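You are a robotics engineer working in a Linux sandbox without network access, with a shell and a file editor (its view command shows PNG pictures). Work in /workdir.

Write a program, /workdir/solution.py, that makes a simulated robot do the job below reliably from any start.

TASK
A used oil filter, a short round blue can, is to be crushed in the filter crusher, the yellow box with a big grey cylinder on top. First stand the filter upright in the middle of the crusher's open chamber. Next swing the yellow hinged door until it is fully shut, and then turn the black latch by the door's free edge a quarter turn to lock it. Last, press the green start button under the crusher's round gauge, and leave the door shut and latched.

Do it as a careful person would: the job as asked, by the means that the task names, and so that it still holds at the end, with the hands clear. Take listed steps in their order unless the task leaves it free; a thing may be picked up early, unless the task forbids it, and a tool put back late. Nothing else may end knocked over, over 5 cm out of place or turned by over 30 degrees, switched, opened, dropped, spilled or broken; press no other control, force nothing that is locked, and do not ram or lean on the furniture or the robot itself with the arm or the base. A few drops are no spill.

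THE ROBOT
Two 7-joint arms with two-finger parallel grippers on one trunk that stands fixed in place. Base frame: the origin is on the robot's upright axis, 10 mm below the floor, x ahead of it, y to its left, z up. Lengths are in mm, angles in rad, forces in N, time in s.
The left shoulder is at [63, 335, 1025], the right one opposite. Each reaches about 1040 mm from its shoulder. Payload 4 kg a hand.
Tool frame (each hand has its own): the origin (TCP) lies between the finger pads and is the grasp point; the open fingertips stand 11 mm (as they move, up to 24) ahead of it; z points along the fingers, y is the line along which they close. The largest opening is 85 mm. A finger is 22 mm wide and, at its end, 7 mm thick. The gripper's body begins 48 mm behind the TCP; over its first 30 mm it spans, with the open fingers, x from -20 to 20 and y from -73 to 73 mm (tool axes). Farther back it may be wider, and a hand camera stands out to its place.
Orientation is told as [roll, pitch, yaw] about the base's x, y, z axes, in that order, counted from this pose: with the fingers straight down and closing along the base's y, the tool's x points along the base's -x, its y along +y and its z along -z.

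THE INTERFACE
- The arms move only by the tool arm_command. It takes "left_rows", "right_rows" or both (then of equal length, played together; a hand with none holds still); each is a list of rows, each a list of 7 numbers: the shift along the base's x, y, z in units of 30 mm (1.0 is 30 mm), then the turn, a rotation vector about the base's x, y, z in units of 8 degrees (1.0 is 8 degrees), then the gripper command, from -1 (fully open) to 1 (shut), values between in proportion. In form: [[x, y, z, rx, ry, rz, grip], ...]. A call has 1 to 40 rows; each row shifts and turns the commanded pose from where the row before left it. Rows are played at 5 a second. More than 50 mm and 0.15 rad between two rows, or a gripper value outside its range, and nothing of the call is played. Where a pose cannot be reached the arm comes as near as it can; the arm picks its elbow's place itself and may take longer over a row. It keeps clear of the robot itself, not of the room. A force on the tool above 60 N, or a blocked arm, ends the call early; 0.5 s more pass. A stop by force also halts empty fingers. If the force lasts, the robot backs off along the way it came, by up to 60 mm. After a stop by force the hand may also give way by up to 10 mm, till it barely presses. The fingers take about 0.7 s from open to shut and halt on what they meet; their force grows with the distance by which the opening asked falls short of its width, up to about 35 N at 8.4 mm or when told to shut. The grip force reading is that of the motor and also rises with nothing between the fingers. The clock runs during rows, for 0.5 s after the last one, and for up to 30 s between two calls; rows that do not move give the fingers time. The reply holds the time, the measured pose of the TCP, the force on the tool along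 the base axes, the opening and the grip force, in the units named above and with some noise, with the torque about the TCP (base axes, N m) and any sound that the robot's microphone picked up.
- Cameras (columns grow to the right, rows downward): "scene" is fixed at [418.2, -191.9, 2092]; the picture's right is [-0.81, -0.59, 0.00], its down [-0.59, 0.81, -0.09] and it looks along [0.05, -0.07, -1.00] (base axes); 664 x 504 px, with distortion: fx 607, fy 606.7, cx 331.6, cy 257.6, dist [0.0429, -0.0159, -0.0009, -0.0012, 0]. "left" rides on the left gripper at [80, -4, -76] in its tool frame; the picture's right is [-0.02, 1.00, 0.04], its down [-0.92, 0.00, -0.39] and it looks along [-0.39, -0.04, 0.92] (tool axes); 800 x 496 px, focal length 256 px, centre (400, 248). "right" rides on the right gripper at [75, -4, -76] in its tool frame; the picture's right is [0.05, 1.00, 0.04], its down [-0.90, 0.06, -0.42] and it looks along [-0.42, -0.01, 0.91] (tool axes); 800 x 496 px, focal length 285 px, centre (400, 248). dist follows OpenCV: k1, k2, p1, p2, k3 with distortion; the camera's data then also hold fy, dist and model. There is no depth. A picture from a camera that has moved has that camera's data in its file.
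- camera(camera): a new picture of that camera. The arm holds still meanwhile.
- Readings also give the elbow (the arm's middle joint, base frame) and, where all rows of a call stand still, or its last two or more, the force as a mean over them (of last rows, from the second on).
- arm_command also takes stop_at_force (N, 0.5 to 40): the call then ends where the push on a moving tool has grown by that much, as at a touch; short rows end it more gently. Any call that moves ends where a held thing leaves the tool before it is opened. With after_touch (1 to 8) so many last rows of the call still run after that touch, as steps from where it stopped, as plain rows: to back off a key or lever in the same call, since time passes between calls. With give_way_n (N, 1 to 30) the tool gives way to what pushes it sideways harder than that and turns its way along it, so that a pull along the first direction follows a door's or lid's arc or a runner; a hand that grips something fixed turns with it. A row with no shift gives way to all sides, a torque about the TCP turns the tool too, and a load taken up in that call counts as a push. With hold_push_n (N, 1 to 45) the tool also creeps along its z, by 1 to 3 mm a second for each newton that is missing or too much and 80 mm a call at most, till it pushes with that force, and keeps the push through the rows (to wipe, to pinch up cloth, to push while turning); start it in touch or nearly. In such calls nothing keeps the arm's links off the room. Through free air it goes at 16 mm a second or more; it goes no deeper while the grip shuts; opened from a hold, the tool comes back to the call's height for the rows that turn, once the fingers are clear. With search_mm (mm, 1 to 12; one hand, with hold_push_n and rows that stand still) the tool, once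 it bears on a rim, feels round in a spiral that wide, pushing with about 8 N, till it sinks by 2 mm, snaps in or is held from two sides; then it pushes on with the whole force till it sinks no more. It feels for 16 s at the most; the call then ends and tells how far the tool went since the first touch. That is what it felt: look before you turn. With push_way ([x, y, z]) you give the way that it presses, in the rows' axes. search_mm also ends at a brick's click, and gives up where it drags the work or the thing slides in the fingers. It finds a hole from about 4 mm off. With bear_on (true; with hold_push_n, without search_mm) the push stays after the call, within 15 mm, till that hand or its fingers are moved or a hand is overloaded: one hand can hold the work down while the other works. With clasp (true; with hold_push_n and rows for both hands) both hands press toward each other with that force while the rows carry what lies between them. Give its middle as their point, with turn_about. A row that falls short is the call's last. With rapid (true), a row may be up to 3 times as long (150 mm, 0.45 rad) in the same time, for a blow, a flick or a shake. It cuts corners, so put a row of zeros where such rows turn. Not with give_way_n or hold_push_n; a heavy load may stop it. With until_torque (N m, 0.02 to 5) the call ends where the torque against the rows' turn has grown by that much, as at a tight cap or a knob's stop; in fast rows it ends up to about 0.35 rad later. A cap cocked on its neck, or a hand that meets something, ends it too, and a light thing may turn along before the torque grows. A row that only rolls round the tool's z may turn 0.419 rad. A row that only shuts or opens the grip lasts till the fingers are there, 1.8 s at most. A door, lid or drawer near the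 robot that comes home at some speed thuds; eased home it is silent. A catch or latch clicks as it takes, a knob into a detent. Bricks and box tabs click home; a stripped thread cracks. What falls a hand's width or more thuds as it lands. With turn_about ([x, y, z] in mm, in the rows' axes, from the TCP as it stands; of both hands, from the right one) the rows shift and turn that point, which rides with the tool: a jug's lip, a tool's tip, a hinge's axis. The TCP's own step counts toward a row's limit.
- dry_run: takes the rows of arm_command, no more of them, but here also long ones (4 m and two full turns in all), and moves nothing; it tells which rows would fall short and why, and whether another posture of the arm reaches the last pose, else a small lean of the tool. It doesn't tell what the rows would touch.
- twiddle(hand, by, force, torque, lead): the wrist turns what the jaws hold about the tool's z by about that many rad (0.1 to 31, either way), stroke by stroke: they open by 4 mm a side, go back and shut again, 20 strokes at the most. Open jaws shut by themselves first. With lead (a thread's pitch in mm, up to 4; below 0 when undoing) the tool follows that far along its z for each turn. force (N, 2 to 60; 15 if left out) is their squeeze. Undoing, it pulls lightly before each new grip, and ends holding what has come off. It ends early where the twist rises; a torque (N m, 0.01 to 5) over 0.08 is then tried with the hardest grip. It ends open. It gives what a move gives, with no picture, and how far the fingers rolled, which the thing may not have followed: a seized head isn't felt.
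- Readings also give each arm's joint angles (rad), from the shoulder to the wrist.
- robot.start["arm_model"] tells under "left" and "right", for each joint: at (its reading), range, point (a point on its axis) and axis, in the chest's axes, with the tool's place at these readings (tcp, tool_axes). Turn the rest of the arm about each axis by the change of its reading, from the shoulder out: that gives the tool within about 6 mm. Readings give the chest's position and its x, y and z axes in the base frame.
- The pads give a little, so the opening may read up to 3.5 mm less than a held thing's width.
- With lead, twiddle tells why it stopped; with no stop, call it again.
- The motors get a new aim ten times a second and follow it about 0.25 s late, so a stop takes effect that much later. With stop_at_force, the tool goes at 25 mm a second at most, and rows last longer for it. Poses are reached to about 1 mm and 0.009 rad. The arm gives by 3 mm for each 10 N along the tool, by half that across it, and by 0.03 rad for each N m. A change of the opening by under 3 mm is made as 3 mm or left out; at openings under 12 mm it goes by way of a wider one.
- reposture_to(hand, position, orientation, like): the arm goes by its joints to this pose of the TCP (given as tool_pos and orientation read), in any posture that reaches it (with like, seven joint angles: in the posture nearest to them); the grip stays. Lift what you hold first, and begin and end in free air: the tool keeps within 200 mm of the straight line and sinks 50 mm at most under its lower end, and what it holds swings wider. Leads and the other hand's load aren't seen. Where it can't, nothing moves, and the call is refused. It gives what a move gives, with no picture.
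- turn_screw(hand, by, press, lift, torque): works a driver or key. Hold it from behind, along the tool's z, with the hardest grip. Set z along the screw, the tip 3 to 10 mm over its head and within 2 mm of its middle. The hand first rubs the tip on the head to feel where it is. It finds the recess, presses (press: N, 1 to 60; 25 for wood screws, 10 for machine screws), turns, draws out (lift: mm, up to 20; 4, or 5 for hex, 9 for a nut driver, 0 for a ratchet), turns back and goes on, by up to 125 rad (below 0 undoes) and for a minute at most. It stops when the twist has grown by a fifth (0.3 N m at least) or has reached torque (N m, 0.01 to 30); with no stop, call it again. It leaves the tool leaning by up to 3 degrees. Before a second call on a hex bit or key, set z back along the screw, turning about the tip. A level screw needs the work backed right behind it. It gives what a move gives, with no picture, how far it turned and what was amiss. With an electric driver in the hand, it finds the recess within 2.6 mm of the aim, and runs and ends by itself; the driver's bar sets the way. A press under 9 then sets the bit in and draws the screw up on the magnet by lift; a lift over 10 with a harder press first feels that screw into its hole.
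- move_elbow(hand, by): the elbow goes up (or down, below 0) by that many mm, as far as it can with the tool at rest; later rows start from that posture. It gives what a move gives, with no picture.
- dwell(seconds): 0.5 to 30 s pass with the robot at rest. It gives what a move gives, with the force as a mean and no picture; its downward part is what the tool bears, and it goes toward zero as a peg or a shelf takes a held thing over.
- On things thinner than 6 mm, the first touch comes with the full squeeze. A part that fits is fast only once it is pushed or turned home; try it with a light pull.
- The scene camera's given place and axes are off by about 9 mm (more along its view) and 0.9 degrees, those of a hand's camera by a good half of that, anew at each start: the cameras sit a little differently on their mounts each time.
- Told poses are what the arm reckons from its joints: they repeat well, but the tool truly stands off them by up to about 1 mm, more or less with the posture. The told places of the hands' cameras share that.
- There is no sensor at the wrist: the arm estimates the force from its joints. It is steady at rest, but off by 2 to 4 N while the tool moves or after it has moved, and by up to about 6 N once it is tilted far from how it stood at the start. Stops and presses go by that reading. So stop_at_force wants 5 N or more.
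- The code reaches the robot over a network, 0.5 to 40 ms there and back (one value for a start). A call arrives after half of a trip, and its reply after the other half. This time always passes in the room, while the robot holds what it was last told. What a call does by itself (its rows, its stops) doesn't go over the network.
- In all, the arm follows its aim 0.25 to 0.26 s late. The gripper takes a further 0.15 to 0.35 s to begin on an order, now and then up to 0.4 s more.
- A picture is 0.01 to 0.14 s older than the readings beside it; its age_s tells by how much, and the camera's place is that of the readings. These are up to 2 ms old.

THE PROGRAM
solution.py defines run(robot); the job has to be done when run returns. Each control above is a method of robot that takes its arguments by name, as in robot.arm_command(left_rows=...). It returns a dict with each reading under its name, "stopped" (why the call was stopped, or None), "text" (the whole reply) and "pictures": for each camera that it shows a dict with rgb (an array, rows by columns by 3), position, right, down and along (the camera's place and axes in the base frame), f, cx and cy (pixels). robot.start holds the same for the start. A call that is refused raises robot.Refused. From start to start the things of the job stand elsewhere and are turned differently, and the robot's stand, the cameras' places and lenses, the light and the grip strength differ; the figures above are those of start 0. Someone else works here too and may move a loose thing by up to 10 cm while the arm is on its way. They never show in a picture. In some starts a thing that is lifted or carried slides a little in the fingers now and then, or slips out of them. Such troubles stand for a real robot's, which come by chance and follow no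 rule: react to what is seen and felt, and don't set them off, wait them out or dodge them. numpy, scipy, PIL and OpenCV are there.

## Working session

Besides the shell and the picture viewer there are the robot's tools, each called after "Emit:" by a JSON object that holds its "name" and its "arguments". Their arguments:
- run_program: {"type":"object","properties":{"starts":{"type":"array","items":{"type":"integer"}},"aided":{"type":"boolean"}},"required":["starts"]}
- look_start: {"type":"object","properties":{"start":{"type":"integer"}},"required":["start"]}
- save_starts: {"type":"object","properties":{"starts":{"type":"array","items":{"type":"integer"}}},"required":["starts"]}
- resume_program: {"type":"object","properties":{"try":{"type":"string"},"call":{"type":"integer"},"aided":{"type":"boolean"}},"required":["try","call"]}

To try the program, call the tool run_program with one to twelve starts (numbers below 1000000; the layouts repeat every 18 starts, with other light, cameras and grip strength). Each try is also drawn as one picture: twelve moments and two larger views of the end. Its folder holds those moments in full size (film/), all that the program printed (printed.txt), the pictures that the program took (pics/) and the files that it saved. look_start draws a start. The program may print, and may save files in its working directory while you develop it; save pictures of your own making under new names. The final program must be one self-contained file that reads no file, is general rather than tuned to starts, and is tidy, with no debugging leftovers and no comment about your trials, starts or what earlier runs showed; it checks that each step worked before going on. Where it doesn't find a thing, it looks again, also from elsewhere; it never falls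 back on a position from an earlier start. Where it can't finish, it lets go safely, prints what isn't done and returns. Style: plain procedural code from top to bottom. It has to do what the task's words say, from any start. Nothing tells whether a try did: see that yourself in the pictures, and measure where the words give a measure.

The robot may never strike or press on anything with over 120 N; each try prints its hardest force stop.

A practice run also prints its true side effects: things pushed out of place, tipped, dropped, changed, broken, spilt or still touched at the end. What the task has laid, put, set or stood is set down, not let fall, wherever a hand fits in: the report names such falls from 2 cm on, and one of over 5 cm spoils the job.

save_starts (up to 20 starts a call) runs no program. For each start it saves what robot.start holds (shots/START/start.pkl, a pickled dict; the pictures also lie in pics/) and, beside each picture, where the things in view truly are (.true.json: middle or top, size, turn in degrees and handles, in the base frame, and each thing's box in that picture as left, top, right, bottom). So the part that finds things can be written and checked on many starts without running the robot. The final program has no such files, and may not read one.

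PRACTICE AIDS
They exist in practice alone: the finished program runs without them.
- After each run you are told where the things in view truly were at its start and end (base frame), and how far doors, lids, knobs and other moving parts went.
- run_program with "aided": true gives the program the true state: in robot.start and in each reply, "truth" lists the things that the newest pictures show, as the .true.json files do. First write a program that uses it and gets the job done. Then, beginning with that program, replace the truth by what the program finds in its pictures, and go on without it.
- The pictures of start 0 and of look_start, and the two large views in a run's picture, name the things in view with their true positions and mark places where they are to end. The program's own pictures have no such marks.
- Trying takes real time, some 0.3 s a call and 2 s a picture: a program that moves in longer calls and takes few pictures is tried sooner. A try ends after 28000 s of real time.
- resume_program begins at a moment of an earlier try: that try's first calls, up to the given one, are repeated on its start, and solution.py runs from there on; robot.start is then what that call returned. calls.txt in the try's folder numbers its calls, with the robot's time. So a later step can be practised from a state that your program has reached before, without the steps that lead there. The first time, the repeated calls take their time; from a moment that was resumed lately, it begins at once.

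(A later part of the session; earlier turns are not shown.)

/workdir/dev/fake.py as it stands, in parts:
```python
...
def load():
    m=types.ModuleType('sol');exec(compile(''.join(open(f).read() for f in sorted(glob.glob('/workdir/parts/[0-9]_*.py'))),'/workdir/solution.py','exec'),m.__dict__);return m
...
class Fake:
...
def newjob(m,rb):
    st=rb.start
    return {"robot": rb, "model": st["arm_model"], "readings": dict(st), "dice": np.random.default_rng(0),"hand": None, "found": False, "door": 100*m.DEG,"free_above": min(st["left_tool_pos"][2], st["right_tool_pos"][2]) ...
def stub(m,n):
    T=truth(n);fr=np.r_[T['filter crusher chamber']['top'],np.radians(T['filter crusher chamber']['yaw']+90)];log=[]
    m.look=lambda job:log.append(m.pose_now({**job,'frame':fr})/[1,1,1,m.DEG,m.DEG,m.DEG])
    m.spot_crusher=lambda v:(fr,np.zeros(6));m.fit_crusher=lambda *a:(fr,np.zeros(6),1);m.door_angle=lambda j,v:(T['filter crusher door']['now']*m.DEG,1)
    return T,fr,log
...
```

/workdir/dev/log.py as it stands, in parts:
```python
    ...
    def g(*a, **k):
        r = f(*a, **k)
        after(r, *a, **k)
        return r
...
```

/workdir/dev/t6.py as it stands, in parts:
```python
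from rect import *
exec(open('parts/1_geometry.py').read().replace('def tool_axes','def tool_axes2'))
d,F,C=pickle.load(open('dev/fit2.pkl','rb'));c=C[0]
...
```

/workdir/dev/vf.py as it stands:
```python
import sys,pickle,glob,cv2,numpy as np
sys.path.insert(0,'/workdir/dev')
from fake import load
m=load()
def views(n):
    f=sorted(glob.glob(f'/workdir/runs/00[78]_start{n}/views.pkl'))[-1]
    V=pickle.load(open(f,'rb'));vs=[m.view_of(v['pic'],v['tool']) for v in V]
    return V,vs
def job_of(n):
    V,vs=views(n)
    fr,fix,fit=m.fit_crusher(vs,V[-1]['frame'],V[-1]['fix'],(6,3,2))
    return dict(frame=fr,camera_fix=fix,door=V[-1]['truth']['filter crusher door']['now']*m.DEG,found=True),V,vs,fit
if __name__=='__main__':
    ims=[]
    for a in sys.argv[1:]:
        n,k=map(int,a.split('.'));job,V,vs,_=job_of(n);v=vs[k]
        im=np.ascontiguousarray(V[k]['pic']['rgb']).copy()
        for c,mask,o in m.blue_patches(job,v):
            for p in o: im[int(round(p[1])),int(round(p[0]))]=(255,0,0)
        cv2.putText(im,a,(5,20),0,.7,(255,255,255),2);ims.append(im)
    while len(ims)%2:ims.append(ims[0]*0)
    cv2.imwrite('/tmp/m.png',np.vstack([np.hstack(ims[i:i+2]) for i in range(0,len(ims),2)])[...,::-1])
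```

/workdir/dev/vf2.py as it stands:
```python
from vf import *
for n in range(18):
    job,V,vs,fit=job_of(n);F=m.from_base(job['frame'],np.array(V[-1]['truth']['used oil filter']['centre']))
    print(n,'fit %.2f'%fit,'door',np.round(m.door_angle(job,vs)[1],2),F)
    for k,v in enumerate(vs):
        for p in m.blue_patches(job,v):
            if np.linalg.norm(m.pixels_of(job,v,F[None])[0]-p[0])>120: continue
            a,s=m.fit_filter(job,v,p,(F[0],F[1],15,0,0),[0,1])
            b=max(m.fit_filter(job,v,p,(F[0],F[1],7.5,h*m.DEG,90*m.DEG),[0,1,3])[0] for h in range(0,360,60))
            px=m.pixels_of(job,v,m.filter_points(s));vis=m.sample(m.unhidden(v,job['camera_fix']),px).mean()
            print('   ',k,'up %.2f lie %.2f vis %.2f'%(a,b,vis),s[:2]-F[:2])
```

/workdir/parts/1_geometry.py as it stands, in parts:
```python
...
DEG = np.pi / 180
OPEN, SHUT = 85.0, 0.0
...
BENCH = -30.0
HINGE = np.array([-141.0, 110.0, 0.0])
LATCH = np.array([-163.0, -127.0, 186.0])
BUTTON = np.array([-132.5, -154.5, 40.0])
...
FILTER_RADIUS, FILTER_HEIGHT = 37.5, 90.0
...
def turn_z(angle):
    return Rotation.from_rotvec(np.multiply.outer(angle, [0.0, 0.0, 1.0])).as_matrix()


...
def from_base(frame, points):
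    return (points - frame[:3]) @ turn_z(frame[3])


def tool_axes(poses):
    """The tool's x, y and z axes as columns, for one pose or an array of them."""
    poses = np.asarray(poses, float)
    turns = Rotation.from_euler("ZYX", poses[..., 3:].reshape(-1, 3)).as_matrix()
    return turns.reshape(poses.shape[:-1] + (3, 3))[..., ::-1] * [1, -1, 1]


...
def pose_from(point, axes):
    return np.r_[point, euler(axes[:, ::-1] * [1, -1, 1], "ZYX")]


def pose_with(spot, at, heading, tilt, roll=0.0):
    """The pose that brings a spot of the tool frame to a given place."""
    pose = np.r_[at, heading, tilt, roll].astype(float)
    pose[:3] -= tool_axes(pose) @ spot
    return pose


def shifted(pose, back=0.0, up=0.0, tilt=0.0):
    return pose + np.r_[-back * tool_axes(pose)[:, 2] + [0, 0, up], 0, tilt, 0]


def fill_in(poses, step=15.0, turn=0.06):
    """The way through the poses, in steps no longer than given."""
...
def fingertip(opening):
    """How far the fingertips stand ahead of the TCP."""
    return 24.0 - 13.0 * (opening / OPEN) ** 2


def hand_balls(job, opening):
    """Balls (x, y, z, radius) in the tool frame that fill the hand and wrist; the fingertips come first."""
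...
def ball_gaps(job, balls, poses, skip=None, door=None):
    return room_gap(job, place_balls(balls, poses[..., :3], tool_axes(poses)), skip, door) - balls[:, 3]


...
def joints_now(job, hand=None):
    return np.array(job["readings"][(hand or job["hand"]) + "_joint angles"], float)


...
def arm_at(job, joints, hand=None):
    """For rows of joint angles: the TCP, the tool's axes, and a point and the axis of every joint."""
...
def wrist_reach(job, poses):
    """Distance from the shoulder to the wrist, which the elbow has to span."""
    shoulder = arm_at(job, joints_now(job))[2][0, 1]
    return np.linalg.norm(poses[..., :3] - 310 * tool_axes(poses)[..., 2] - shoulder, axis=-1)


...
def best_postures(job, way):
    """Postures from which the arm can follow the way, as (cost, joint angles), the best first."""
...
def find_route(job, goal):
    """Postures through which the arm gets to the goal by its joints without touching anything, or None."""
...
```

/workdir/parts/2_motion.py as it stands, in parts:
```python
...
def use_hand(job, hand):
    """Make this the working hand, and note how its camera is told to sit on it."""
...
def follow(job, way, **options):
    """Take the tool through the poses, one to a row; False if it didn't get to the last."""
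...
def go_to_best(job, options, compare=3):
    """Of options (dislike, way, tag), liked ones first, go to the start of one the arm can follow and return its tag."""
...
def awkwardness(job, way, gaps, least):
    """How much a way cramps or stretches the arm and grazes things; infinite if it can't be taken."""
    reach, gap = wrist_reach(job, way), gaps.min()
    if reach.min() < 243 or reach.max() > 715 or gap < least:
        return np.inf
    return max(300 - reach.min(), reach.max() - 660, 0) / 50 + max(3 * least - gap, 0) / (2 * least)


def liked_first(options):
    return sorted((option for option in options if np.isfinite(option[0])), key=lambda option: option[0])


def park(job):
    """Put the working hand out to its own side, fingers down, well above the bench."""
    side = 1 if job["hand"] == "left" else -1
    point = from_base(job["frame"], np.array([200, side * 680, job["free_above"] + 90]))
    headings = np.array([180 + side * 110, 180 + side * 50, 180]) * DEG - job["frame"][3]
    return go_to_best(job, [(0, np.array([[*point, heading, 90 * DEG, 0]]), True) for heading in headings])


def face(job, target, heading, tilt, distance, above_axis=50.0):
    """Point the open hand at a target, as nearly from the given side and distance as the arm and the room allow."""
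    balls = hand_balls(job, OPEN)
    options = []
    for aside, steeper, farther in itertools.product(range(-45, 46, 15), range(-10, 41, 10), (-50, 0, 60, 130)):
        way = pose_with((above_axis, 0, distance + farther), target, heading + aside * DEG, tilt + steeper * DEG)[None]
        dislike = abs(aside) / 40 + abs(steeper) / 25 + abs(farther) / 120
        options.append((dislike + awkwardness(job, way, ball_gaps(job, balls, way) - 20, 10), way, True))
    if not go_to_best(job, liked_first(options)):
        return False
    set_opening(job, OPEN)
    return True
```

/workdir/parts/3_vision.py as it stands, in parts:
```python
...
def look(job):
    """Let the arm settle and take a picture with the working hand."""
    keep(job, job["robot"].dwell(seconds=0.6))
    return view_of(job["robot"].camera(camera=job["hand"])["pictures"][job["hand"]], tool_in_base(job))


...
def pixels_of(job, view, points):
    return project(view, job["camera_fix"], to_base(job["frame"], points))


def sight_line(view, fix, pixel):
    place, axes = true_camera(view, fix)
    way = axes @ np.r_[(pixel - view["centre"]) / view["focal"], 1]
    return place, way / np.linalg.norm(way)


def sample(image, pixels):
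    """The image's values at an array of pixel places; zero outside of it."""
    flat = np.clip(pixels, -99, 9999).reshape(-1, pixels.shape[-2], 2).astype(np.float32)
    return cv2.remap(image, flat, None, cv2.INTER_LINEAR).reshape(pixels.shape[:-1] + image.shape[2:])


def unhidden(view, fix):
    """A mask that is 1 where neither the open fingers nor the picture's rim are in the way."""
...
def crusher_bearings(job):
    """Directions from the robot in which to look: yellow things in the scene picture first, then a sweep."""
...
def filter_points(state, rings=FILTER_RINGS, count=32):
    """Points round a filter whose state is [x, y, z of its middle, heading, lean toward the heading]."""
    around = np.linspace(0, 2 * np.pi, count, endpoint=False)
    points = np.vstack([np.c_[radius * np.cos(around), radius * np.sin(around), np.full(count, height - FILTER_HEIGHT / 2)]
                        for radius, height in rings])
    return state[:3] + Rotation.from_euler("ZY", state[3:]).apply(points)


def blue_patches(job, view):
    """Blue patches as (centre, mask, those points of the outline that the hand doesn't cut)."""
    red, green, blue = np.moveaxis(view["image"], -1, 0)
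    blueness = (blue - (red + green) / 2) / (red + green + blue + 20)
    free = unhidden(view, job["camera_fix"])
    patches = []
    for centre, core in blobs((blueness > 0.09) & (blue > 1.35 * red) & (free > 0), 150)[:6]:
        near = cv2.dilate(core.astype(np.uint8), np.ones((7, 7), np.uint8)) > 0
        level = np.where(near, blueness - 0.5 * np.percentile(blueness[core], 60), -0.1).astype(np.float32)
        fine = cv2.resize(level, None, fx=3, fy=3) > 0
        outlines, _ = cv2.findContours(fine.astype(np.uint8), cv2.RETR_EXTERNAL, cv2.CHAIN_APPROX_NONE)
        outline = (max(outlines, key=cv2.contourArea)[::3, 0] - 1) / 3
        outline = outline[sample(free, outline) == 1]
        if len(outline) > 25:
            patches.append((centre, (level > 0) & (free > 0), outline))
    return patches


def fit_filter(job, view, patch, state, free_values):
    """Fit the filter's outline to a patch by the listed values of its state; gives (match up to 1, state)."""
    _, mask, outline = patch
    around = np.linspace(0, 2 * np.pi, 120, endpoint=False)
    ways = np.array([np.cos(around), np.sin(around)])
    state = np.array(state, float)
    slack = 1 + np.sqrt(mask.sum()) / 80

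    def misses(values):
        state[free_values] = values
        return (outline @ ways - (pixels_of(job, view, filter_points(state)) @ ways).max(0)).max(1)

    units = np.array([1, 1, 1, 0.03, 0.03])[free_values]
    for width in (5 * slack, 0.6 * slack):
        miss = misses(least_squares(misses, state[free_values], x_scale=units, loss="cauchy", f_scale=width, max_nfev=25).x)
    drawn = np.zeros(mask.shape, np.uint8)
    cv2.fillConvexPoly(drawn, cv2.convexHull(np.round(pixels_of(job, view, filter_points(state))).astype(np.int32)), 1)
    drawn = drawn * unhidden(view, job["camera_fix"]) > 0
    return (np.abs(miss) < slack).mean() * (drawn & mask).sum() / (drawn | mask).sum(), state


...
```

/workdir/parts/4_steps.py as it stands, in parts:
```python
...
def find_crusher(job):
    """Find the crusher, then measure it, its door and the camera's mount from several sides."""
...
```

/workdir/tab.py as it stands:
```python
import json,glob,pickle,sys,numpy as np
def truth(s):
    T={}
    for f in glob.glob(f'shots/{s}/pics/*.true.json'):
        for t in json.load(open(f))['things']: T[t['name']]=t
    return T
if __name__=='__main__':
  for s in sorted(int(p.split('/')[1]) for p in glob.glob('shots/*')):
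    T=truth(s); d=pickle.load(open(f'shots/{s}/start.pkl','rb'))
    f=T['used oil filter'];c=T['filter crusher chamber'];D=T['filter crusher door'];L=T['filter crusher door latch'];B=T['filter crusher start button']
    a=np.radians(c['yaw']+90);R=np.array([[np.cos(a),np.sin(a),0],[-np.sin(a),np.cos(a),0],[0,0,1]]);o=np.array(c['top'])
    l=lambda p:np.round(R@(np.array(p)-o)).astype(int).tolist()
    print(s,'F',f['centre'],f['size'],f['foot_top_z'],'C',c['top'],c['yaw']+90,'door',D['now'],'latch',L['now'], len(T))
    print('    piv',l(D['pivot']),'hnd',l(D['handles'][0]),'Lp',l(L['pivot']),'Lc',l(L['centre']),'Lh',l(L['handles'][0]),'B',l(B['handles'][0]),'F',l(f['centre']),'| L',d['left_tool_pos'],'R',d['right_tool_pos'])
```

View /tmp/m.png

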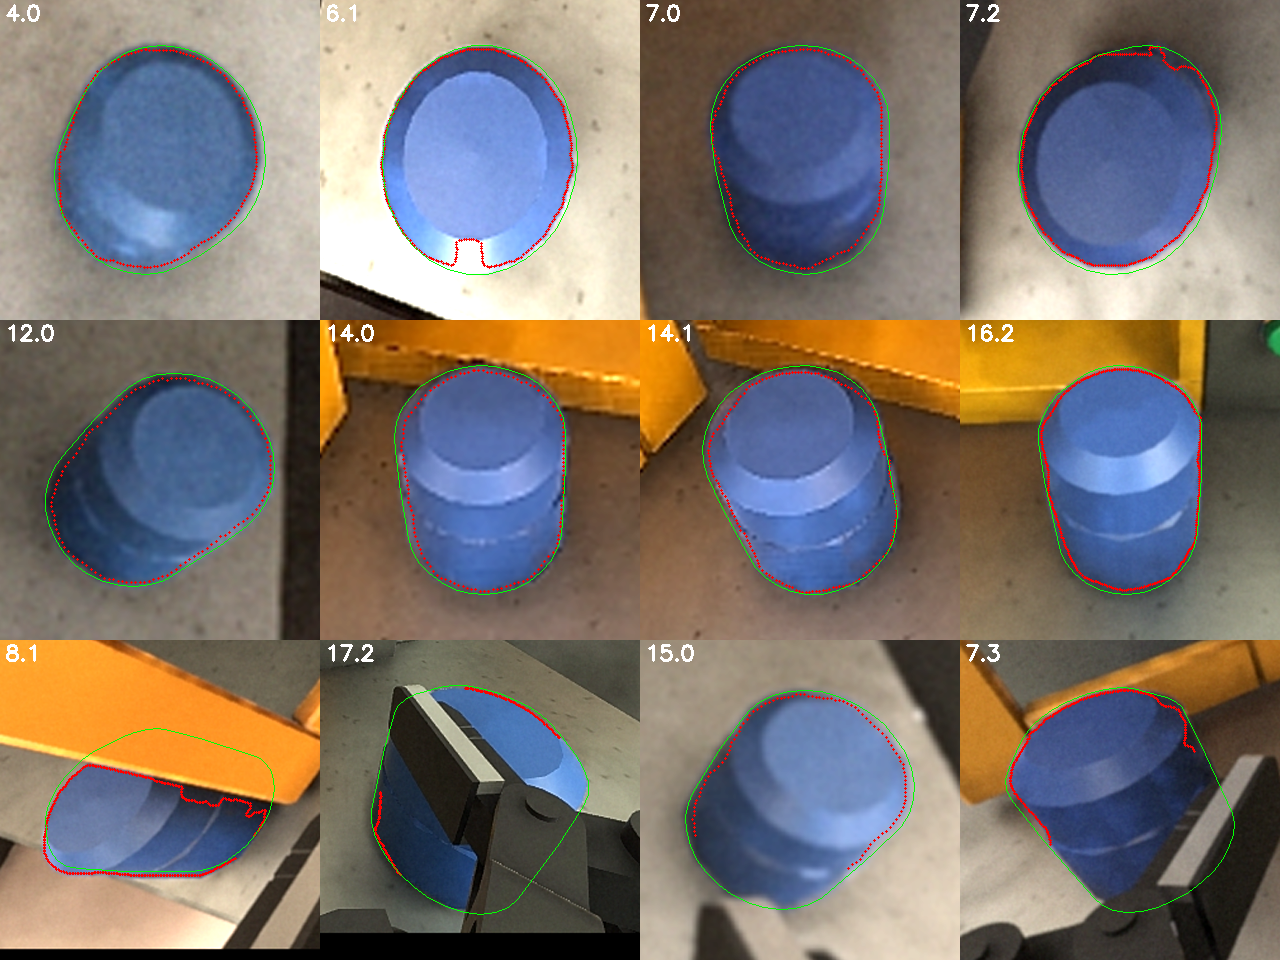

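```bash
cd /workdir && python3 - <<'E'
p='parts/3_vision.py';s=open(p).read()
s=s.replace("blueness - 0.5 * np.percentile(blueness[core], 60)","blueness - 0.25 * np.percentile(blueness[core], 60)")
s=s.replace("slack = 1 + np.sqrt(mask.sum()) / 80","slack = 1 + np.sqrt(mask.sum()) / 55")
s=s.replace("for width in (5 * slack, 0.6 * slack):","for width in (4 * slack, 0.5 * slack):")
open(p,'w').write(s)
E
cd dev && OMP_NUM_THREADS=1 python3 vf2.py | grep -v 'vis 0.[0-4]'
```

```text
0 fit 0.88 door 0.41 [-184.3 -288.5   -6.3]
    0 up 0.97 lie 0.85 vis 1.00 [ 0.6 -1.5]
    1 up 0.95 lie 0.72 vis 0.87 [ 0.8 -1.3]
    2 up 0.95 lie 0.57 vis 0.93 [-0.1  0.1]
1 fit 0.75 door 0.36 [-311.8 -115.2   -5.5]
    0 up 0.94 lie 0.54 vis 1.00 [ 1.  -0.6]
    1 up 0.95 lie 0.37 vis 1.00 [-0.1 -1. ]
2 fit 0.85 door 0.35 [-344.1 -112.9   -6.2]
    0 up 0.97 lie 0.36 vis 1.00 [0.1 0.9]
    1 up 0.97 lie 0.27 vis 1.00 [0.7 0.9]
3 fit 0.72 door 0.33 [-383.7   17.4   -6.5]
    0 up 0.88 lie 0.34 vis 1.00 [ 0.9 -0.4]
4 fit 0.80 door 0.3 [-355.2 -118.7   -6. ]
    0 up 0.95 lie 0.45 vis 1.00 [0.3 1.7]
    1 up 0.96 lie 0.49 vis 0.91 [0.6 0.5]
5 fit 0.85 door 0.29 [-362.8   85.3   -5.1]
    0 up 0.99 lie 0.53 vis 0.84 [ 0.6 -0.8]
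6 fit 0.77 door 0.34 [-365.  -84.   -5.]
    0 up 0.87 lie 0.39 vis 1.00 [-0.4  1.1]
    1 up 0.87 lie 0.33 vis 1.00 [0.1 1.2]
7 fit 0.76 door 0.41 [-288.8   21.7   -5.8]
    0 up 0.93 lie 0.47 vis 1.00 [1.1 0.2]
    1 up 0.89 lie 0.50 vis 0.52 [-0.   1.2]
    2 up 0.85 lie 0.40 vis 1.00 [1.8 0.1]
    3 up 0.71 lie 0.62 vis 0.66 [ 0.8 -2.7]
8 fit 0.66 door 0.33 [-376.7  188.5   -4.6]
    1 up 0.41 lie 0.43 vis 0.97 [-2.4 -1.7]
9 fit 0.85 door 0.38 [-329.2 -217.2   -5.6]
10 fit 0.87 door 0.39 [-285.4  -60.    -4.7]
    0 up 0.95 lie 0.65 vis 0.96 [-0.1 -1.6]
    1 up 0.97 lie 0.33 vis 1.00 [-0.6 -0.7]
    2 up 0.98 lie 0.45 vis 0.83 [-0.1 -1.1]
11 fit 0.80 door 0.3 [-287.9 -168.1   -7.1]
    0 up 0.95 lie 0.91 vis 0.70 [-0.8 -0.3]
    1 up 0.97 lie 0.54 vis 0.53 [ 0.6 -1.5]
12 fit 0.85 door 0.35 [-221.3 -242.2   -5.7]
    0 up 0.93 lie 0.53 vis 1.00 [-0.2 -0.4]
    2 up 0.89 lie 0.59 vis 0.59 [-0.9  0.4]
13 fit 0.82 door 0.29 [-338.3 -238.    -5.5]
    0 up 0.94 lie 0.95 vis 0.70 [ 0.5 -1.4]
14 fit 0.80 door 0.51 [-193.8   14.5   -4.9]
    0 up 0.92 lie 0.61 vis 1.00 [ 0.1 -1.1]
    1 up 0.90 lie 0.54 vis 1.00 [ 0.2 -1.3]
    2 up 0.96 lie 0.61 vis 0.78 [0.7 0.2]
    3 up 0.71 lie 0.80 vis 0.75 [-2.1 -0.7]
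15 fit 0.78 door 0.29 [-291.8 -213.8   -5.6]
    0 up 0.92 lie 0.83 vis 0.81 [-1.2  1.6]
    2 up 0.71 lie 0.62 vis 0.63 [-0.1  1. ]
16 fit 0.83 door 0.41 [-193.3  -62.1   -6.1]
    0 up 0.95 lie 0.59 vis 1.00 [-0.2 -0.5]
    1 up 0.95 lie 0.47 vis 1.00 [-0.1 -0.4]
    2 up 0.96 lie 0.56 vis 1.00 [ 0.6 -0.4]
    3 up 0.96 lie 0.61 vis 0.98 [0.2 0.1]
17 fit 0.85 door 0.48 [-276.1 -127.9   -5.4]
    0 up 0.95 lie 0.46 vis 0.98 [0.3 1. ]
    1 up 0.96 lie 0.35 vis 1.00 [0.3 0.9]
    3 up 0.99 lie 0.64 vis 0.50 [-0.   0.5]
```

```bash
cd /workdir && python3 - <<'E'
p='parts/3_vision.py';s=open(p).read()
a=s.index("    drawn = np.zeros(mask.shape, np.uint8)")
s=s[:a]+'''    free, pixels = unhidden(view, job["camera_fix"]), pixels_of(job, view, filter_points(state))
    drawn = cv2.fillConvexPoly(np.zeros_like(free), cv2.convexHull(np.round(pixels).astype(np.int32)), 1) * free > 0
    overlap = (drawn & mask).sum() / (drawn | mask).sum()
    return (np.abs(miss) < slack).mean() * overlap * (0.4 + 0.6 * sample(free, pixels).mean()), state


def in_chamber(place):
    return abs(place[0]) < 120 and abs(place[1]) < 110


def on_bench(place):
    return -480 < place[0] < 120 and abs(place[1]) < 350 and not in_chamber(place)


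def see_filter(job, views, least=0.3):
    """The state of the filter where it stands or lies on the bench or in the chamber, or None."""
    fits = []
    for view in views:
        for patch, level in itertools.product(blue_patches(job, view), (BENCH, 0.0)):
            place, way = sight_line(view, job["camera_fix"], patch[0])
            rise = job["frame"][2] + level + FILTER_HEIGHT / 2 - place[2]
            x, y, z = from_base(job["frame"], place + way * rise / min(way[2], -0.05))
            tried = [fit_filter(job, view, patch, (x, y, level + FILTER_HEIGHT / 2, 0, 0), [0, 1])]
            if tried[0][0] < 0.7 and (on_bench((x, y)) or in_chamber((x, y))):
                lying = [fit_filter(job, view, patch, (x, y, level + FILTER_RADIUS, heading, 90 * DEG), [0, 1, 3])
                         for heading in np.arange(0, 360, 60) * DEG]
                tried += [(match - 0.15, state) for match, state in lying if match > 0.75]
            fits += [fit for fit in tried if (on_bench if level == BENCH else in_chamber)(fit[1])]
    match, state = max(fits, key=lambda fit: fit[0], default=(0, None))
    return state if match > least else None
'''
open(p,'w').write(s)

p='parts/1_geometry.py';s=open(p).read()
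a=s.index("def pose_with(");b=s.index("def shifted(")
s=s[:a]+'''def pose_with(spot, poses):
    """The poses that bring a spot of the tool frame to where the given ones have the TCP."""
    poses = np.array(poses, float)
    poses[..., :3] -= tool_axes(poses) @ spot
    return poses


'''+s[b:]
open(p,'w').write(s)

p='parts/2_motion.py';s=open(p).read()
s=s.replace("way = pose_with((above_axis, 0, distance + farther), target, heading + aside * DEG, tilt + steeper * DEG)[None]",
"way = pose_with((above_axis, 0, distance + farther), [[*target, heading + aside * DEG, tilt + steeper * DEG, 0]])")
s=s.replace('''def park(job):''','''def relax(job, guess, loose, spot, gaps_of):
    """Bend the way of a spot of the tool, by its loose numbers, till it is clear of things and in easy reach."""
    def bent(values):
        change = np.zeros(guess.shape)
        change[loose] = values
        return change, pose_with(spot, guess + change * [1, 1, 0.3, 0.006, 0.003, 0])

    def troubles(values):
        change, way = bent(values)
        grazing = np.linalg.norm(np.maximum(14 - gaps_of(way), 0), axis=1)
        cramping = np.maximum(np.abs(wrist_reach(job, way) - 480) - 200, 0)
        return np.c_[grazing, 0.3 * cramping, 0.2 * np.diff(change, axis=0, append=change[-1:]), 0.01 * change].ravel()

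    ahead = np.nonzero(loose)[0] - np.repeat(np.arange(len(guess)), 14)[:, None]
    return bent(least_squares(troubles, np.zeros(loose.sum()), jac_sparsity=(ahead == 0) | (ahead == 1),
                              x_scale=50, ftol=1e-3, max_nfev=30).x)[1]


def park(job):''')
open(p,'w').write(s)
E
cat > parts/5_load.py <<'E'


# ---------------------------------------------------------------- loading the filter

HELD = np.array([0.0, 0.0, 3.0])    # where the filter's axis passes between the fingers, in the tool frame
ABOVE_MIDDLE = 8.0                  # how far above its middle the filter is held
SIDE_TILT = 10 * DEG                # a steeper hand doesn't fit under the ram
CHAMBER_PLACE = np.array([0, 0, FILTER_HEIGHT / 2, 0, 0])
BENCH_PLACES = [np.array([x, y, BENCH + FILTER_HEIGHT / 2, 0, 0]) for x, y in ((-240, -40), (-250, -170), (-340, -60))]


def find_filter(job, last_seen):
    """Look where the filter was last seen, then all over the bench and into the chamber."""
    sights = [((-300, -100), 0, 55), ((-330, 200), -40, 55), ((-120, 0), 0, 15), ((-260, -250), 0, 60),
              ((-330, 20), 30, 70), ((-230, 240), 0, 70)]
    if last_seen is not None:
        sights.insert(0, sights[2] if in_chamber(last_seen) else (last_seen[:2], 0, 50))
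    for place, heading, tilt in sights:
        if face(job, (*place, 50), heading * DEG, tilt * DEG, 170, above_axis=20):
            state = see_filter(job, [look(job)], 0.45)
            if state is not None:
                return state
    raise RuntimeError("the filter is nowhere to be seen")


def hold_of(state, heading, tilt):
    """The place on the filter's axis at which it is held, with the hand's angles."""
    return np.r_[state[:3] + Rotation.from_euler("ZY", state[3:]).apply([0, 0, ABOVE_MIDDLE]), heading, tilt, 0]


def way_off(job, state, hold):
    """The open hand's way from around the filter to a place with a good view of it, as (dislike, way)."""
    balls, grasp = hand_balls(job, OPEN), pose_with(HELD, hold)
    if not in_chamber(state):
        ways = [fill_in([grasp, shifted(grasp, back=40), shifted(grasp, back=55, up=85, tilt=12 * DEG * np.cos(hold[4]))])]
    else:
        ways = []
        for heading in (0, 45 * DEG):
            straight = fill_in([grasp, shifted(grasp, back=55, up=-5)])
            guess = fill_in([straight[-1], [-180, 0, 65, heading, SIDE_TILT, 0], [-220, -15, 110, heading, 15 * DEG, 0]], 25, 0.15)
            loose = np.outer(np.arange(len(guess)) > 0, [0, 1, 1, 1, 1, 0]) > 0
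            ways.append(fill_in([*straight, *relax(job, guess, loose, np.zeros(3), lambda way: ball_gaps(job, balls, way))[1:]]))
    return min(((awkwardness(job, way, ball_gaps(job, balls, way), 2), way) for way in ways), key=lambda option: option[0])


def carrying_way(job, state, hold, goal):
    """The way that carries the filter low over the bench, and round the door, to just above its goal."""
    grasp = pose_with(HELD, hold)
    cargo = (filter_points(state, count=12) - grasp[:3]) @ tool_axes(grasp)
    balls = np.vstack([hand_balls(job, 2 * FILTER_RADIUS), np.c_[cargo, np.zeros(len(cargo))]])
    stations = [hold[:3] + [0, 0, 10 if in_chamber(state) else 15]]
    if (turn_z(job["door"]) @ (hold[:3] - HINGE))[0] < 9:
        stations += [HINGE + turn_z(-job["door"]) @ [x, -278, stations[0][2]] for x in (-70, 50)]
    if in_chamber(goal) and not in_chamber(state):
        stations.append([-185, 0, goal[2] + 12])
    places = fill_in([np.r_[station, 0, 0, 0] for station in stations + [goal[:3] + [0, 0, 8]]], 25)[:, :3]
    share = np.minimum(np.arange(len(places)) / max(len(places) - 4, 1), 1)[:, None]
    guess = np.c_[places, hold[3:] + share * (goal - hold)[3:]]
    loose = np.zeros(guess.shape, bool)
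    loose[1:-1, :5] = True
    loose[-1, 3] = not in_chamber(goal)
    way = fill_in(relax(job, guess, loose, HELD, lambda way: ball_gaps(job, balls, way)) if loose.any() else pose_with(HELD, guess))
    allowed = np.minimum(ball_gaps(job, balls, way[0]) - 4, 0)
    return awkwardness(job, way, ball_gaps(job, balls, way) - allowed, 2), way


def moving_options(job, state, tilts, places):
    """Options for moving the filter to one of the places, tagged with the ways to it, with it and away from it."""
    lying = state[4] > 0
    headings = (state[3] + np.pi) % (2 * np.pi) - np.pi + np.array([0, 2, -2]) * np.pi if lying else np.arange(-100, 101, 10) * DEG
    holds = []
    for heading, tilt in itertools.product(headings, tilts):
        if abs(heading) < (0.2 if in_chamber(state) else 4):
            hold = hold_of(state, heading, tilt + state[4])
            dislike, way = way_off(job, state, hold)
            holds.append((dislike + 0.5 * abs(heading), way[::-1], hold))
    away_from_chamber = way_off(job, CHAMBER_PLACE, hold_of(CHAMBER_PLACE, 0, SIDE_TILT))
    for place, (dislike, approach, hold) in itertools.product(places, liked_first(holds)[:14]):
        tilt = hold[4] - state[4]
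        strain, carry = carrying_way(job, state, hold, hold_of(place, 0, tilt))
        effort, away = away_from_chamber if in_chamber(place) else way_off(job, place, hold_of(place, carry[-1, 3], tilt))
        if np.isfinite(strain + effort):
            yield dislike + strain + effort, np.vstack([approach, carry, away]), (approach, carry, away)
E
cat > parts/6_rest.py <<'E'


# ---------------------------------------------------------------- door, latch and button

def door_options(job):
    """Options for swinging the door nearly shut with the fingertips on the outside of its top rail."""
    balls, tip = hand_balls(job, SHUT), (0, 0, fingertip(SHUT) - 6)
    angles = np.linspace(job["door"] + 15 * DEG, 4 * DEG, int(job["door"] / (7 * DEG)) + 3)
    angles = np.r_[angles[0], angles]
    places = HINGE + np.array([-10, -185, 180]) @ turn_z(angles)
    places[0, 2] += 70

    def gaps_of(way):
        return ball_gaps(job, balls, way, door=np.minimum(angles, job["door"])) + 20 * (balls[:, 2] > -15)

    for heading, tilt in ((0, 40), (0, 60), (-30, 25), (30, 55), (-45, 50), (0, 75)):
        guess = np.c_[places, np.tile([heading * DEG, tilt * DEG, 0], (len(places), 1))]
        way = relax(job, guess, np.tile([0, 0, 0, 1, 1, 0], (len(guess), 1)) > 0, tip, gaps_of)
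        dislike = awkwardness(job, way, gaps_of(way), 4)
        if np.isfinite(dislike):
            yield dislike, fill_in(way), way


def latch_options(job):
    """Options for taking the latch by its wing, turning it and leaving it; the hand may lean in the wing's plane."""
    balls, options = hand_balls(job, LATCH_OPENING), []
    for tilt, roll in itertools.product(np.arange(0, 56, 5) * DEG, (0, np.pi)):
        depth = 10 - 11 * (np.cos(tilt) + np.sin(tilt))
        grasp = pose_with((0, 0, fingertip(SHUT) - 11), [*(LATCH + [depth, 0, 0]), 0, tilt, roll])
        turns = Rotation.from_rotvec(np.outer(np.linspace(0, -93 * DEG, 20), [1, 0, 0])).as_matrix()
        turning = np.array([pose_from(LATCH + turn @ (grasp[:3] - LATCH), turn @ tool_axes(grasp)) for turn in turns])
        approach, away = fill_in([shifted(grasp, back=45), grasp]), fill_in([turning[-1], shifted(turning[-1], back=40)])
        way = np.vstack([approach, turning, away])
        dislike = tilt + awkwardness(job, way, ball_gaps(job, balls, way, skip="latch"), 1)
        options.append((dislike, way, (approach, turning, away)))
    return liked_first(options)


def button_options(job):
    """Options for pressing the button with the leading corner of the shut fingertips."""
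    balls, options = hand_balls(job, SHUT), []
    for heading, tilt in itertools.product(np.arange(-40, 41, 10) * DEG, np.arange(15, 36, 10) * DEG):
        touch = pose_with((9, 5 * np.sign(heading), fingertip(SHUT)), [*BUTTON, heading, tilt, 0])
        before = touch - [10, 0, 0, 0, 0, 0]
        way = fill_in([shifted(before, back=55, up=55), shifted(before, back=30), before])
        dislike = abs(heading) + tilt + awkwardness(job, way, ball_gaps(job, balls, way, skip="button"), 4)
        options.append((dislike, np.vstack([way, touch + [15, 0, 0, 0, 0, 0]]), way))
    return liked_first(options)


LATCH_OPENING = 34.0
E
cat > dev/plan.py <<'E'
from fake import *
D=np.array([1,1,1,np.pi/180,np.pi/180,np.pi/180])
def sh(p):return (p/D).round().astype(int)
def best(m,job,name,opts):
    t=time.time();seen=[]
    bp=m.best_postures
    def w(j,way):
        r=bp(j,way);seen.append(round(float(r[0][0]),1) if r else None);return r
    m.best_postures=w
    tag=m.go_to_best(job,opts);m.best_postures=bp
    print('  ',name,'%.1fs'%(time.time()-t),seen,'FAIL' if tag is None else '',end=' ')
    return tag
if __name__=='__main__':
  for n in map(int,sys.argv[1:]):
    m=load();rb=Fake(m,n);job=newjob(m,rb);T,fr,log=stub(m,n);m.find_crusher(job)
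    F=m.from_base(fr,np.array(T['used oil filter']['centre']));st=np.r_[F[:2],15,0,0];print(n,st[:2])
    tag=best(m,job,'load',m.moving_options(job,st,[m.SIDE_TILT],[m.CHAMBER_PLACE]))
    if tag:
        print(sh(tag[0][-1]),'max',sh(tag[1].max(0)),'min',sh(tag[1].min(0)),sh(tag[2][-1]),'reach',[round(m.wrist_reach(job,w).min()) for w in tag]);m.follow(job,np.vstack(tag))
    else:print()
    job['opening']=0;tag=best(m,job,'door',m.door_options(job))
    if tag is not None: print(sh(tag[0]),sh(tag[len(tag)//2]),sh(tag[-1]));m.follow(job,m.fill_in([*tag,m.shifted(tag[-1],back=30)]))
    else:print()
    job['door']=0;job['opening']=34;tag=best(m,job,'latch',m.latch_options(job))
    if tag:print(sh(tag[0][-1]));m.follow(job,np.vstack(tag))
    else:print()
    job['opening']=0;tag=best(m,job,'button',m.button_options(job))
    if tag is not None:print(sh(tag[-1]))
    else:print()
E
cd dev && (OMP_NUM_THREADS=1 python3 plan.py 0 1 2 3 4 5 6 7 8 > /tmp/a.txt 2>&1 & OMP_NUM_THREADS=1 python3 plan.py 9 10 11 12 13 14 15 16 17 25 43 > /tmp/b.txt 2>&1; wait; cat /tmp/a.txt /tmp/b.txt)
```

```text
Traceback (most recent call last):
  File "/workdir/dev/plan.py", line 15, in <module>
    m=load();rb=Fake(m,n);job=newjob(m,rb);T,fr,log=stub(m,n);m.find_crusher(job)
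                                                    ~~~~^^^^^
  File "/workdir/dev/fake.py", line 33, in stub
    T=truth(n);fr=np.r_[T['filter crusher chamber']['top'],np.radians(T['filter crusher chamber']['yaw']+90)];log=[]
                        ~^^^^^^^^^^^^^^^^^^^^^^^^^^
KeyError: 'filter crusher chamber'
Traceback (most recent call last):
  File "/workdir/dev/plan.py", line 15, in <module>
    m=load();rb=Fake(m,n);job=newjob(m,rb);T,fr,log=stub(m,n);m.find_crusher(job)
                                                    ~~~~^^^^^
  File "/workdir/dev/fake.py", line 33, in stub
    T=truth(n);fr=np.r_[T['filter crusher chamber']['top'],np.radians(T['filter crusher chamber']['yaw']+90)];log=[]
                        ~^^^^^^^^^^^^^^^^^^^^^^^^^^
KeyError: 'filter crusher chamber'
```

```bash
cd /workdir && cat > dev/both.sh <<'E'
#!/bin/sh
cd /workdir; export OMP_NUM_THREADS=1
python3 dev/$1 0 1 2 3 4 5 6 7 8 25 > /tmp/a.txt 2>&1 & python3 dev/$1 9 10 11 12 13 14 15 16 17 43 > /tmp/b.txt 2>&1; wait; cat /tmp/a.txt /tmp/b.txt
E
chmod +x dev/both.sh; time dev/both.sh plan.py
```

```text
0 [-182.6 -289. ]
   load 1.2s [0.3]  [-186 -289   24    0   10    0] max [-3  2 68  0 10  0] min [-196 -289   39    0   10    0] [-220  -15  110    0   15    0] reach [321, 358, 424]
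   door 1.7s [] FAIL 
   latch 0.4s [0.2]  [-177 -127  186    0    0    0]
   button 0.2s [0.3]  [-168 -154   38    0   15    0]
1 [-311.  -116.4]
   load 3.2s [0.6, 0.7, 0.8]  [-314 -115   24  -20   10    0] max [-3  0 68  0 10  0] min [-314 -115   39  -20    9    0] [-220  -15  110    0   15    0] reach [299, 315, 379]
   door 1.8s [0.6, 0.6, 0.7]  [-315  212  256  -29   21    0] [-320   39  186  -40   21    0] [-177  -64  187  -37   23    0]
   latch 1.0s [0.6, 1.0, 0.6]  [-177 -127  186    0    0    0]
   button 0.2s [0.3]  [-168 -154   38    0   15    0]
2 [-342.9 -115.4]
   load 5.1s [2.8, None, None, 0.4]  [-345 -118   24   50   10    0] max [-3  0 68 50 10  0] min [-345 -118   39    0    7    0] [-220  -15  110    0   15    0] reach [314, 316, 394]
   door 3.4s [None, None, None, None] FAIL 
   latch 0.4s [0.2]  [-177 -127  186    0    0    0]
   button 0.2s [0.3]  [-168 -154   38    0   15    0]
3 [-379.9   19.8]
   load 3.7s [1.3, 1.4, 1.4]  [-383   20   24  -10   10    0] max [-3 20 68  0 10  0] min [-383    0   39  -10    7    0] [-220  -15  110    0   15    0] reach [315, 317, 338]
   door 1.5s [0.9, 0.7, 1.2]  [-322  199  257  -35   21    0] [-321   42  187  -42   23    0] [-177  -64  188  -38   25    0]
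   latch 1.0s [0.6, 0.7, 0.6]  [-179 -127  189    0   15    0]
   button 0.2s [0.4]  [-168 -154   42    0   25    0]
4 [-354.1 -118.8]
   load 5.2s [2.1, None, None, None, 0.5]  [-356 -121   24   60   10    0] max [-3  0 68 60 10  0] min [-356 -121   39    0    8    0] [-220  -15  110    0   15    0] reach [337, 309, 375]
   door 3.6s [None, None, None, None, None, None] FAIL 
   latch 0.4s [0.2]  [-177 -127  186    0    0    0]
   button 0.2s [0.3]  [-168 -154   38    0   15    0]
5 [-362.2   85.7]
   load 4.6s [0.6, 0.7, 0.6]  [-365   86   24    0   10    0] max [-3 86 68  0 10  0] min [-365    0   39    0    6    0] [-220  -15  110    0   15    0] reach [371, 385, 401]
   door 2.4s [0.6, 0.6, 0.6]  [-298  216  265   28   58    0] [-318   48  198    3   81    0] [-170  -73  197   -4   68    0]
   latch 0.9s [0.7, 0.9, 0.6]  [-177 -127  186    0    0    0]
   button 0.2s [0.3]  [-168 -154   38    0   15    0]
6 [-365.6  -80.7]
   load 10.3s [None, None, None, None, None, None, 2.6, 2.6, 2.6]  [-366  -84   24   90   10    0] max [-3  0 68 90 10  0] min [-366  -84   39    0    7    0] [-220  -15  110    0   15    0] reach [408, 307, 329]
   door 2.9s [None, None, None, None, None, None] FAIL 
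   latch 2.2s [1.0, 1.5, None, None, None, None, None, None, 0.2]  [-179 -127  188    0   10    0]
   button 0.2s [0.3]  [-169 -155   42  -10   25    0]
7 [-287.8   19.5]
   load 5.4s [2.0, 2.1, 2.1]  [-289   17   24   70   10    0] max [-3 20 69 70 10  0] min [-289    0   39    0    5    0] [-220  -24  119  -21   39    0] reach [322, 267, 265]
   door 1.6s [0.9, 0.9, 0.5]  [-322  196  257  -46   23    0] [-319   40  187  -45   23    0] [-176  -62  187  -44   23    0]
   latch 0.0s [] FAIL 
   button 0.7s [0.9, 0.6, 0.6]  [-165 -167   38   40   15    0]
8 [-381.9  183.2]
   load 3.7s [0.7, 1.4, 3.0]  [-385  183   24    0   10    0] max [ -3 227  68   1  10   0] min [-427    0   39    0    8    0] [-220  -15  110    0   15    0] reach [459, 363, 406]
   door 1.6s [0.6, 0.7, 2.0]  [-320  205  254  -26   13    0] [-319   35  185  -37   15    0] [-178  -64  185  -34   17    0]
   latch 0.9s [0.5, 1.0, 0.5]  [-177 -127  186    0    0    0]
   button 0.2s [0.3]  [-168 -154   38    0   15    0]
25 [-287.1   20.3]
   load 4.9s [2.0, 2.0, 2.1]  [-288   18   24   70   10    0] max [-3 20 69 70 10  0] min [-288    0   39    0    6    0] [-220  -25  119  -22   39    0] reach [321, 271, 264]
   door 1.6s [0.9, 0.9, 0.6]  [-322  196  257  -46   23    0] [-319   40  187  -45   23    0] [-176  -62  187  -44   24    0]
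   latch 0.0s [] FAIL 
   button 1.7s [0.9, 0.6, 0.6]  [-165 -167   38   40   15    0]
9 [-330.3 -216.8]
   load 3.1s [1.7, 0.5, 1.8]  [-333 -219   24   40   10    0] max [-3  0 68 40 10  0] min [-333 -219   39    0    9    0] [-220  -15  110    0   15    0] reach [307, 285, 366]
   door 3.7s [None, None, None, None, None, None] FAIL 
   latch 0.4s [0.2]  [-177 -127  186    0    0    0]
   button 0.2s [0.3]  [-168 -154   38    0   15    0]
10 [-285.4  -61.4]
   load 1.2s [0.5]  [-288  -61   24    0   10    0] max [-3  0 68  0 10  0] min [-288  -61   39    0    8    0] [-220  -15  110    0   15    0] reach [295, 331, 423]
   door 1.8s [0.7, 0.5, 1.5]  [-327  190  255  -32   17    0] [-320   37  186  -38   20    0] [-178  -64  187  -35   22    0]
   latch 1.2s [0.6, 0.7, 0.6]  [-177 -127  186    0    0    0]
   button 0.2s [0.3]  [-168 -154   38    0   15    0]
11 [-288.3 -168.2]
   load 3.6s [0.6, 0.7, 0.7]  [-291 -167   24  -30   10    0] max [-3  1 68  0 10  0] min [-291 -167   39  -30    7    0] [-220  -15  110    0   15    0] reach [314, 324, 354]
   door 1.6s [0.6, 0.6, 1.0]  [-324  195  256  -34   20    0] [-320   40  187  -40   22    0] [-177  -64  187  -37   24    0]
   latch 1.1s [0.6, 1.0, 0.6]  [-179 -127  188    0   10    0]
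   button 0.4s [0.3]  [-168 -155   38  -10   15    0]
12 [-221.6 -242.4]
   load 1.8s [0.6, 0.4]  [-224 -243   24   20   10    0] max [-3  0 68 20 10  0] min [-224 -243   39    0   10    0] [-220  -15  110    0   15    0] reach [322, 343, 410]
   door 3.3s [None, None, None, None, None, None] FAIL 
   latch 0.3s [0.2]  [-177 -127  186    0    0    0]
   button 0.2s [0.3]  [-168 -154   38    0   15    0]
13 [-336.9 -238.5]
   load 2.5s [2.3, 0.3]  [-339 -240   24   40   10    0] max [-3  1 68 40 11  0] min [-339 -240   39    0   10    0] [-220  -15  110    0   15    0] reach [296, 279, 304]
   door 1.9s [1.6, 0.8, 1.1]  [-313  215  257  -35   23    0] [-320   40  187  -43   23    0] [-177  -63  187  -39   23    0]
   latch 0.7s [0.5]  [-179 -127  190    0   20    0]
   button 0.2s [0.3]  [-169 -155   42  -10   25    0]
14 [-192.4   14.8]
   load 2.8s [0.6, None, 0.5]  [-195   14   24   10   10    0] max [-3 14 68 10 10  0] min [-195    0   39    0    7    0] [-220  -15  110    0   15    0] reach [348, 387, 385]
   door 4.0s [None, None, None, None, None, None] FAIL 
   latch 0.3s [0.2]  [-177 -127  186    0    0    0]
   button 0.2s [0.3]  [-168 -154   38    0   15    0]
15 [-291.8 -213.9]
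   load 4.1s [0.9, 1.2, 1.1]  [-294 -212   24  -40   10    0] max [-3  0 68  0 10  0] min [-294 -212   39  -40    7    0] [-220  -15  110    0   15    0] reach [313, 318, 330]
   door 1.5s [0.6, 0.7, 1.1]  [-328  183  259  -39   29    0] [-316   33  189  -40   30    0] [-176  -65  189  -37   31    0]
   latch 0.9s [0.5, 0.7, 0.6]  [-179 -127  189    0   15    0]
   button 0.2s [0.3]  [-168 -154   42    0   25    0]
16 [-193.1  -61.4]
   load 1.3s [0.5]  [-196  -61   24    0   10    0] max [-3  0 68  0 10  0] min [-196  -61   39    0    6    0] [-220  -15  110    0   15    0] reach [345, 380, 397]
   door 3.3s [None, None, None, None] FAIL 
   latch 0.3s [0.2]  [-177 -127  186    0    0    0]
   button 0.2s [0.3]  [-168 -154   38    0   15    0]
17 [-275.4 -128.5]
   load 4.4s [0.8, 1.7, None, None, 0.4]  [-277 -131   24   50   10    0] max [-3  0 68 50 10  0] min [-277 -131   39    0    9    0] [-220  -15  110    0   15    0] reach [319, 308, 374]
   door 3.4s [None, None, None, None, None, None] FAIL 
   latch 0.3s [0.2]  [-178 -127  187    0    5    0]
   button 0.2s [0.4]  [-168 -154   38    0   15    0]
43 [-287.1   20.3]
   load 3.5s [2.0, 2.1, 2.1]  [-288   18   24   70   10    0] max [-3 20 68 70 10  0] min [-288    0   39    0   10    0] [-220  -24  119  -21   39    0] reach [321, 275, 265]
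   door 1.5s [0.9, 0.9, 0.5]  [-322  196  257  -46   23    0] [-319   40  187  -45   23    0] [-176  -62  187  -44   24    0]
   latch 0.0s [] FAIL 
   button 1.5s [0.9, 0.5, 0.6]  [-165 -167   38   40   15    0]
real	1m35.619s
user	2m49.025s
sys	0m1.048s
```

```bash
cd /workdir && cat > dev/t7.py <<'E'
from plan import *
for n in (0,2,7):
    m=load();rb=Fake(m,n);job=newjob(m,rb);T,fr,log=stub(m,n);m.find_crusher(job)
    aw=m.awkwardness
    def w(job,way,g,l):
        r=aw(job,way,g,l);i=np.unravel_index(g.argmin(),g.shape);print('  aw',round(r,1),'reach',m.wrist_reach(job,way).min().round(),m.wrist_reach(job,way).max().round(),'gap',g.min().round(),i,sh(way[i[0]]));return r
    m.awkwardness=w;print(n,job['mount'][0])
    if n==7:
        job['door']=0;m.latch_options(job);continue
    for d,way,tag in m.door_options(job):
        print(sh(tag[:4]),[bool(m.best_postures(job,way[:k])) for k in (1,5,10,20,30,len(way))]);break
E
OMP_NUM_THREADS=1 python3 dev/t7.py
```

```text
0 [ 75.   -4.1 -75.2]
  aw inf reach 656.0 693.0 gap 3.0 (np.int64(2), np.int64(17)) [-314  191  196   21   64    0]
  aw inf reach 662.0 693.0 gap 3.0 (np.int64(2), np.int64(17)) [-314  191  196   22   65    0]
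  aw inf reach 558.0 692.0 gap 3.0 (np.int64(3), np.int64(16)) [-330  183  184  -34   12    0]
  aw inf reach 665.0 693.0 gap 3.0 (np.int64(2), np.int64(17)) [-313  191  196   23   65    0]
  aw inf reach 635.0 693.0 gap 3.0 (np.int64(3), np.int64(16)) [-330  183  184  -34   12    0]
  aw inf reach 669.0 693.0 gap 3.0 (np.int64(2), np.int64(17)) [-314  191  196   22   65    0]
2 [ 82.9  -2.7 -77.6]
  aw 1.5 reach 648.0 692.0 gap 5.0 (np.int64(2), np.int64(17)) [-309  199  197   13   67    0]
[[-299  217  265   20   58    0]
 [-298  217  196   16   63    0]
 [-309  199  197   13   67    0]
 [-318  179  197   11   71    0]] [False, False, False, False, False, False]
7 [ 83.5   4.9 -76.4]
  aw inf reach 135.0 170.0 gap 6.0 (np.int64(10), np.int64(1)) [-177 -127  186    0    0  -29]
  aw inf reach 135.0 170.0 gap 6.0 (np.int64(10), np.int64(2)) [-177 -127  186    0    0  151]
  aw inf reach 124.0 182.0 gap 6.0 (np.int64(12), np.int64(1)) [-178 -126  187   -3    4  -34]
  aw inf reach 124.0 182.0 gap 6.0 (np.int64(12), np.int64(2)) [-178 -126  187   -3    4  146]
  aw inf reach 118.0 199.0 gap 7.0 (np.int64(11), np.int64(1)) [-179 -126  188   -6    8  -35]
  aw inf reach 118.0 199.0 gap 7.0 (np.int64(11), np.int64(2)) [-179 -126  188   -6    8  145]
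  aw inf reach 124.0 220.0 gap 7.0 (np.int64(11), np.int64(1)) [-179 -125  189   -9   12  -35]
  aw inf reach 124.0 220.0 gap 7.0 (np.int64(11), np.int64(2)) [-179 -125  189   -9   12  145]
  aw inf reach 138.0 244.0 gap 7.0 (np.int64(11), np.int64(1)) [-179 -124  190  -12   16  -36]
  aw inf reach 138.0 244.0 gap 7.0 (np.int64(11), np.int64(2)) [-179 -124  190  -12   16  144]
  aw inf reach 160.0 269.0 gap 7.0 (np.int64(11), np.int64(1)) [-179 -124  191  -15   20  -37]
  aw inf reach 160.0 269.0 gap 7.0 (np.int64(11), np.int64(2)) [-179 -124  191  -15   20  143]
  aw inf reach 185.0 295.0 gap 5.0 (np.int64(21), np.int64(30)) [-179 -121  187  -30    3  -84]
  aw inf reach 185.0 295.0 gap 5.0 (np.int64(21), np.int64(17)) [-179 -121  187  -30    3   96]
  aw inf reach 213.0 323.0 gap 2.0 (np.int64(22), np.int64(30)) [-179 -120  187  -35    4  -84]
  aw inf reach 213.0 323.0 gap 2.0 (np.int64(22), np.int64(17)) [-179 -120  187  -35    4   96]
  aw inf reach 243.0 354.0 gap -1.0 (np.int64(22), np.int64(30)) [-178 -119  186  -40    1  -89]
  aw inf reach 243.0 354.0 gap -1.0 (np.int64(22), np.int64(17)) [-178 -119  186  -40    1   91]
  aw inf reach 274.0 385.0 gap -4.0 (np.int64(22), np.int64(30)) [-178 -118  186  -45    1  -89]
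  aw inf reach 274.0 385.0 gap -4.0 (np.int64(22), np.int64(17)) [-178 -118  186  -45    1   91]
  aw inf reach 305.0 415.0 gap -7.0 (np.int64(22), np.int64(30)) [-177 -117  186  -50    1  -89]
  aw inf reach 305.0 415.0 gap -7.0 (np.int64(22), np.int64(17)) [-177 -117  186  -50    1   91]
  aw inf reach 334.0 445.0 gap -9.0 (np.int64(23), np.int64(30)) [-176 -116  185  -55   -2  -92]
  aw inf reach 334.0 445.0 gap -9.0 (np.int64(23), np.int64(17)) [-176 -116  185  -55   -2   88]
```

```bash
cd /workdir && cat > dev/t7.py <<'E'
from plan import *
for n in (2,5,6):
    m=load();rb=Fake(m,n);job=newjob(m,rb);T,fr,log=stub(m,n);m.find_crusher(job)
    t,_,L,_=m.arm_at(job,m.joints_now(job,'left'),'left');print(n,'left',t,L[0,[1,3,5]],m.joints_now(job,'left'), rb.start['left_tool_pos'],rb.r['left_tool_pos'])
E
OMP_NUM_THREADS=1 python3 dev/t7.py
```

```text
2 left [[-498.4  127.3  326.7]] [[-787.7  438.   107.7]
 [-690.1  339.   504.9]
 [-498.3  127.3  636.2]] [ 0.7  0.3 -0.   0.8  0.   2.   2.4] [373.5, 44.0, 1243.8] [373.5, 44.0, 1243.8]
5 left [[-649.6  738.1  330.8]] [[-796.5  392.6  113.8]
 [-773.6  472.6  526.5]
 [-649.8  738.2  640.3]] [ 1.7 -0.2  2.8  1.   0.1  1.9  2.4] [368.7, 74.5, 1206.8] [ 200.   680.  1241.8]
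6 left [[-461.1  113.6  295.7]] [[-806.5  425.2  104.8]
 [-686.4  299.1  487.8]
 [-461.2  113.6  605.2]] [ 0.9  0.4  0.2  0.8 -0.1  2.   2.4] [375.7, -12.1, 1215.8] [375.7, -12.1, 1215.8]
```

```bash
cd /workdir && cat > dev/t7.py <<'E'
from plan import *
for n in (2,5,6):
    m=load();rb=Fake(m,n);job=newjob(m,rb);T,fr,log=stub(m,n)
    job['frame']=np.array([870,0,job['free_above']-240,0]);m.use_hand(job,'left')
    point = m.from_base(job["frame"], np.array([200, 680, job["free_above"] + 90]))
    for h in (290,230,180):
        way=np.array([[*point,h*m.DEG,90*m.DEG,0]]);P=m.best_postures(job,way);print(n,h,m.wrist_reach(job,way),[(round(c,1),q,m.find_route(job,q) is not None) for c,q in P])
    print(m.park(job), np.degrees(m.crusher_bearings(job)))
E
OMP_NUM_THREADS=1 python3 dev/t7.py
```

```text
2 290 [649.8] []
2 230 [649.8] []
2 180 [649.8] []
None [ -0.8 -36.2 -10.  -45.  -75.   25.   65. ]
5 290 [644.9] [(np.float64(3.0), array([ 1.7, -0.2,  2.8,  1. ,  0.1,  1.9,  2.4]), True), (np.float64(3.0), array([ 1.7, -0.2,  2.9,  1. ,  0.1,  1.9,  2.4]), True)]
5 230 [644.9] []
5 180 [644.9] []
True [  0.9 -10.  -45.  -75.   25.   65. ]
6 290 [652.5] []
6 230 [652.5] []
6 180 [652.5] []
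None [-11.6 -10.  -45.  -75.   25.   65. ]
```

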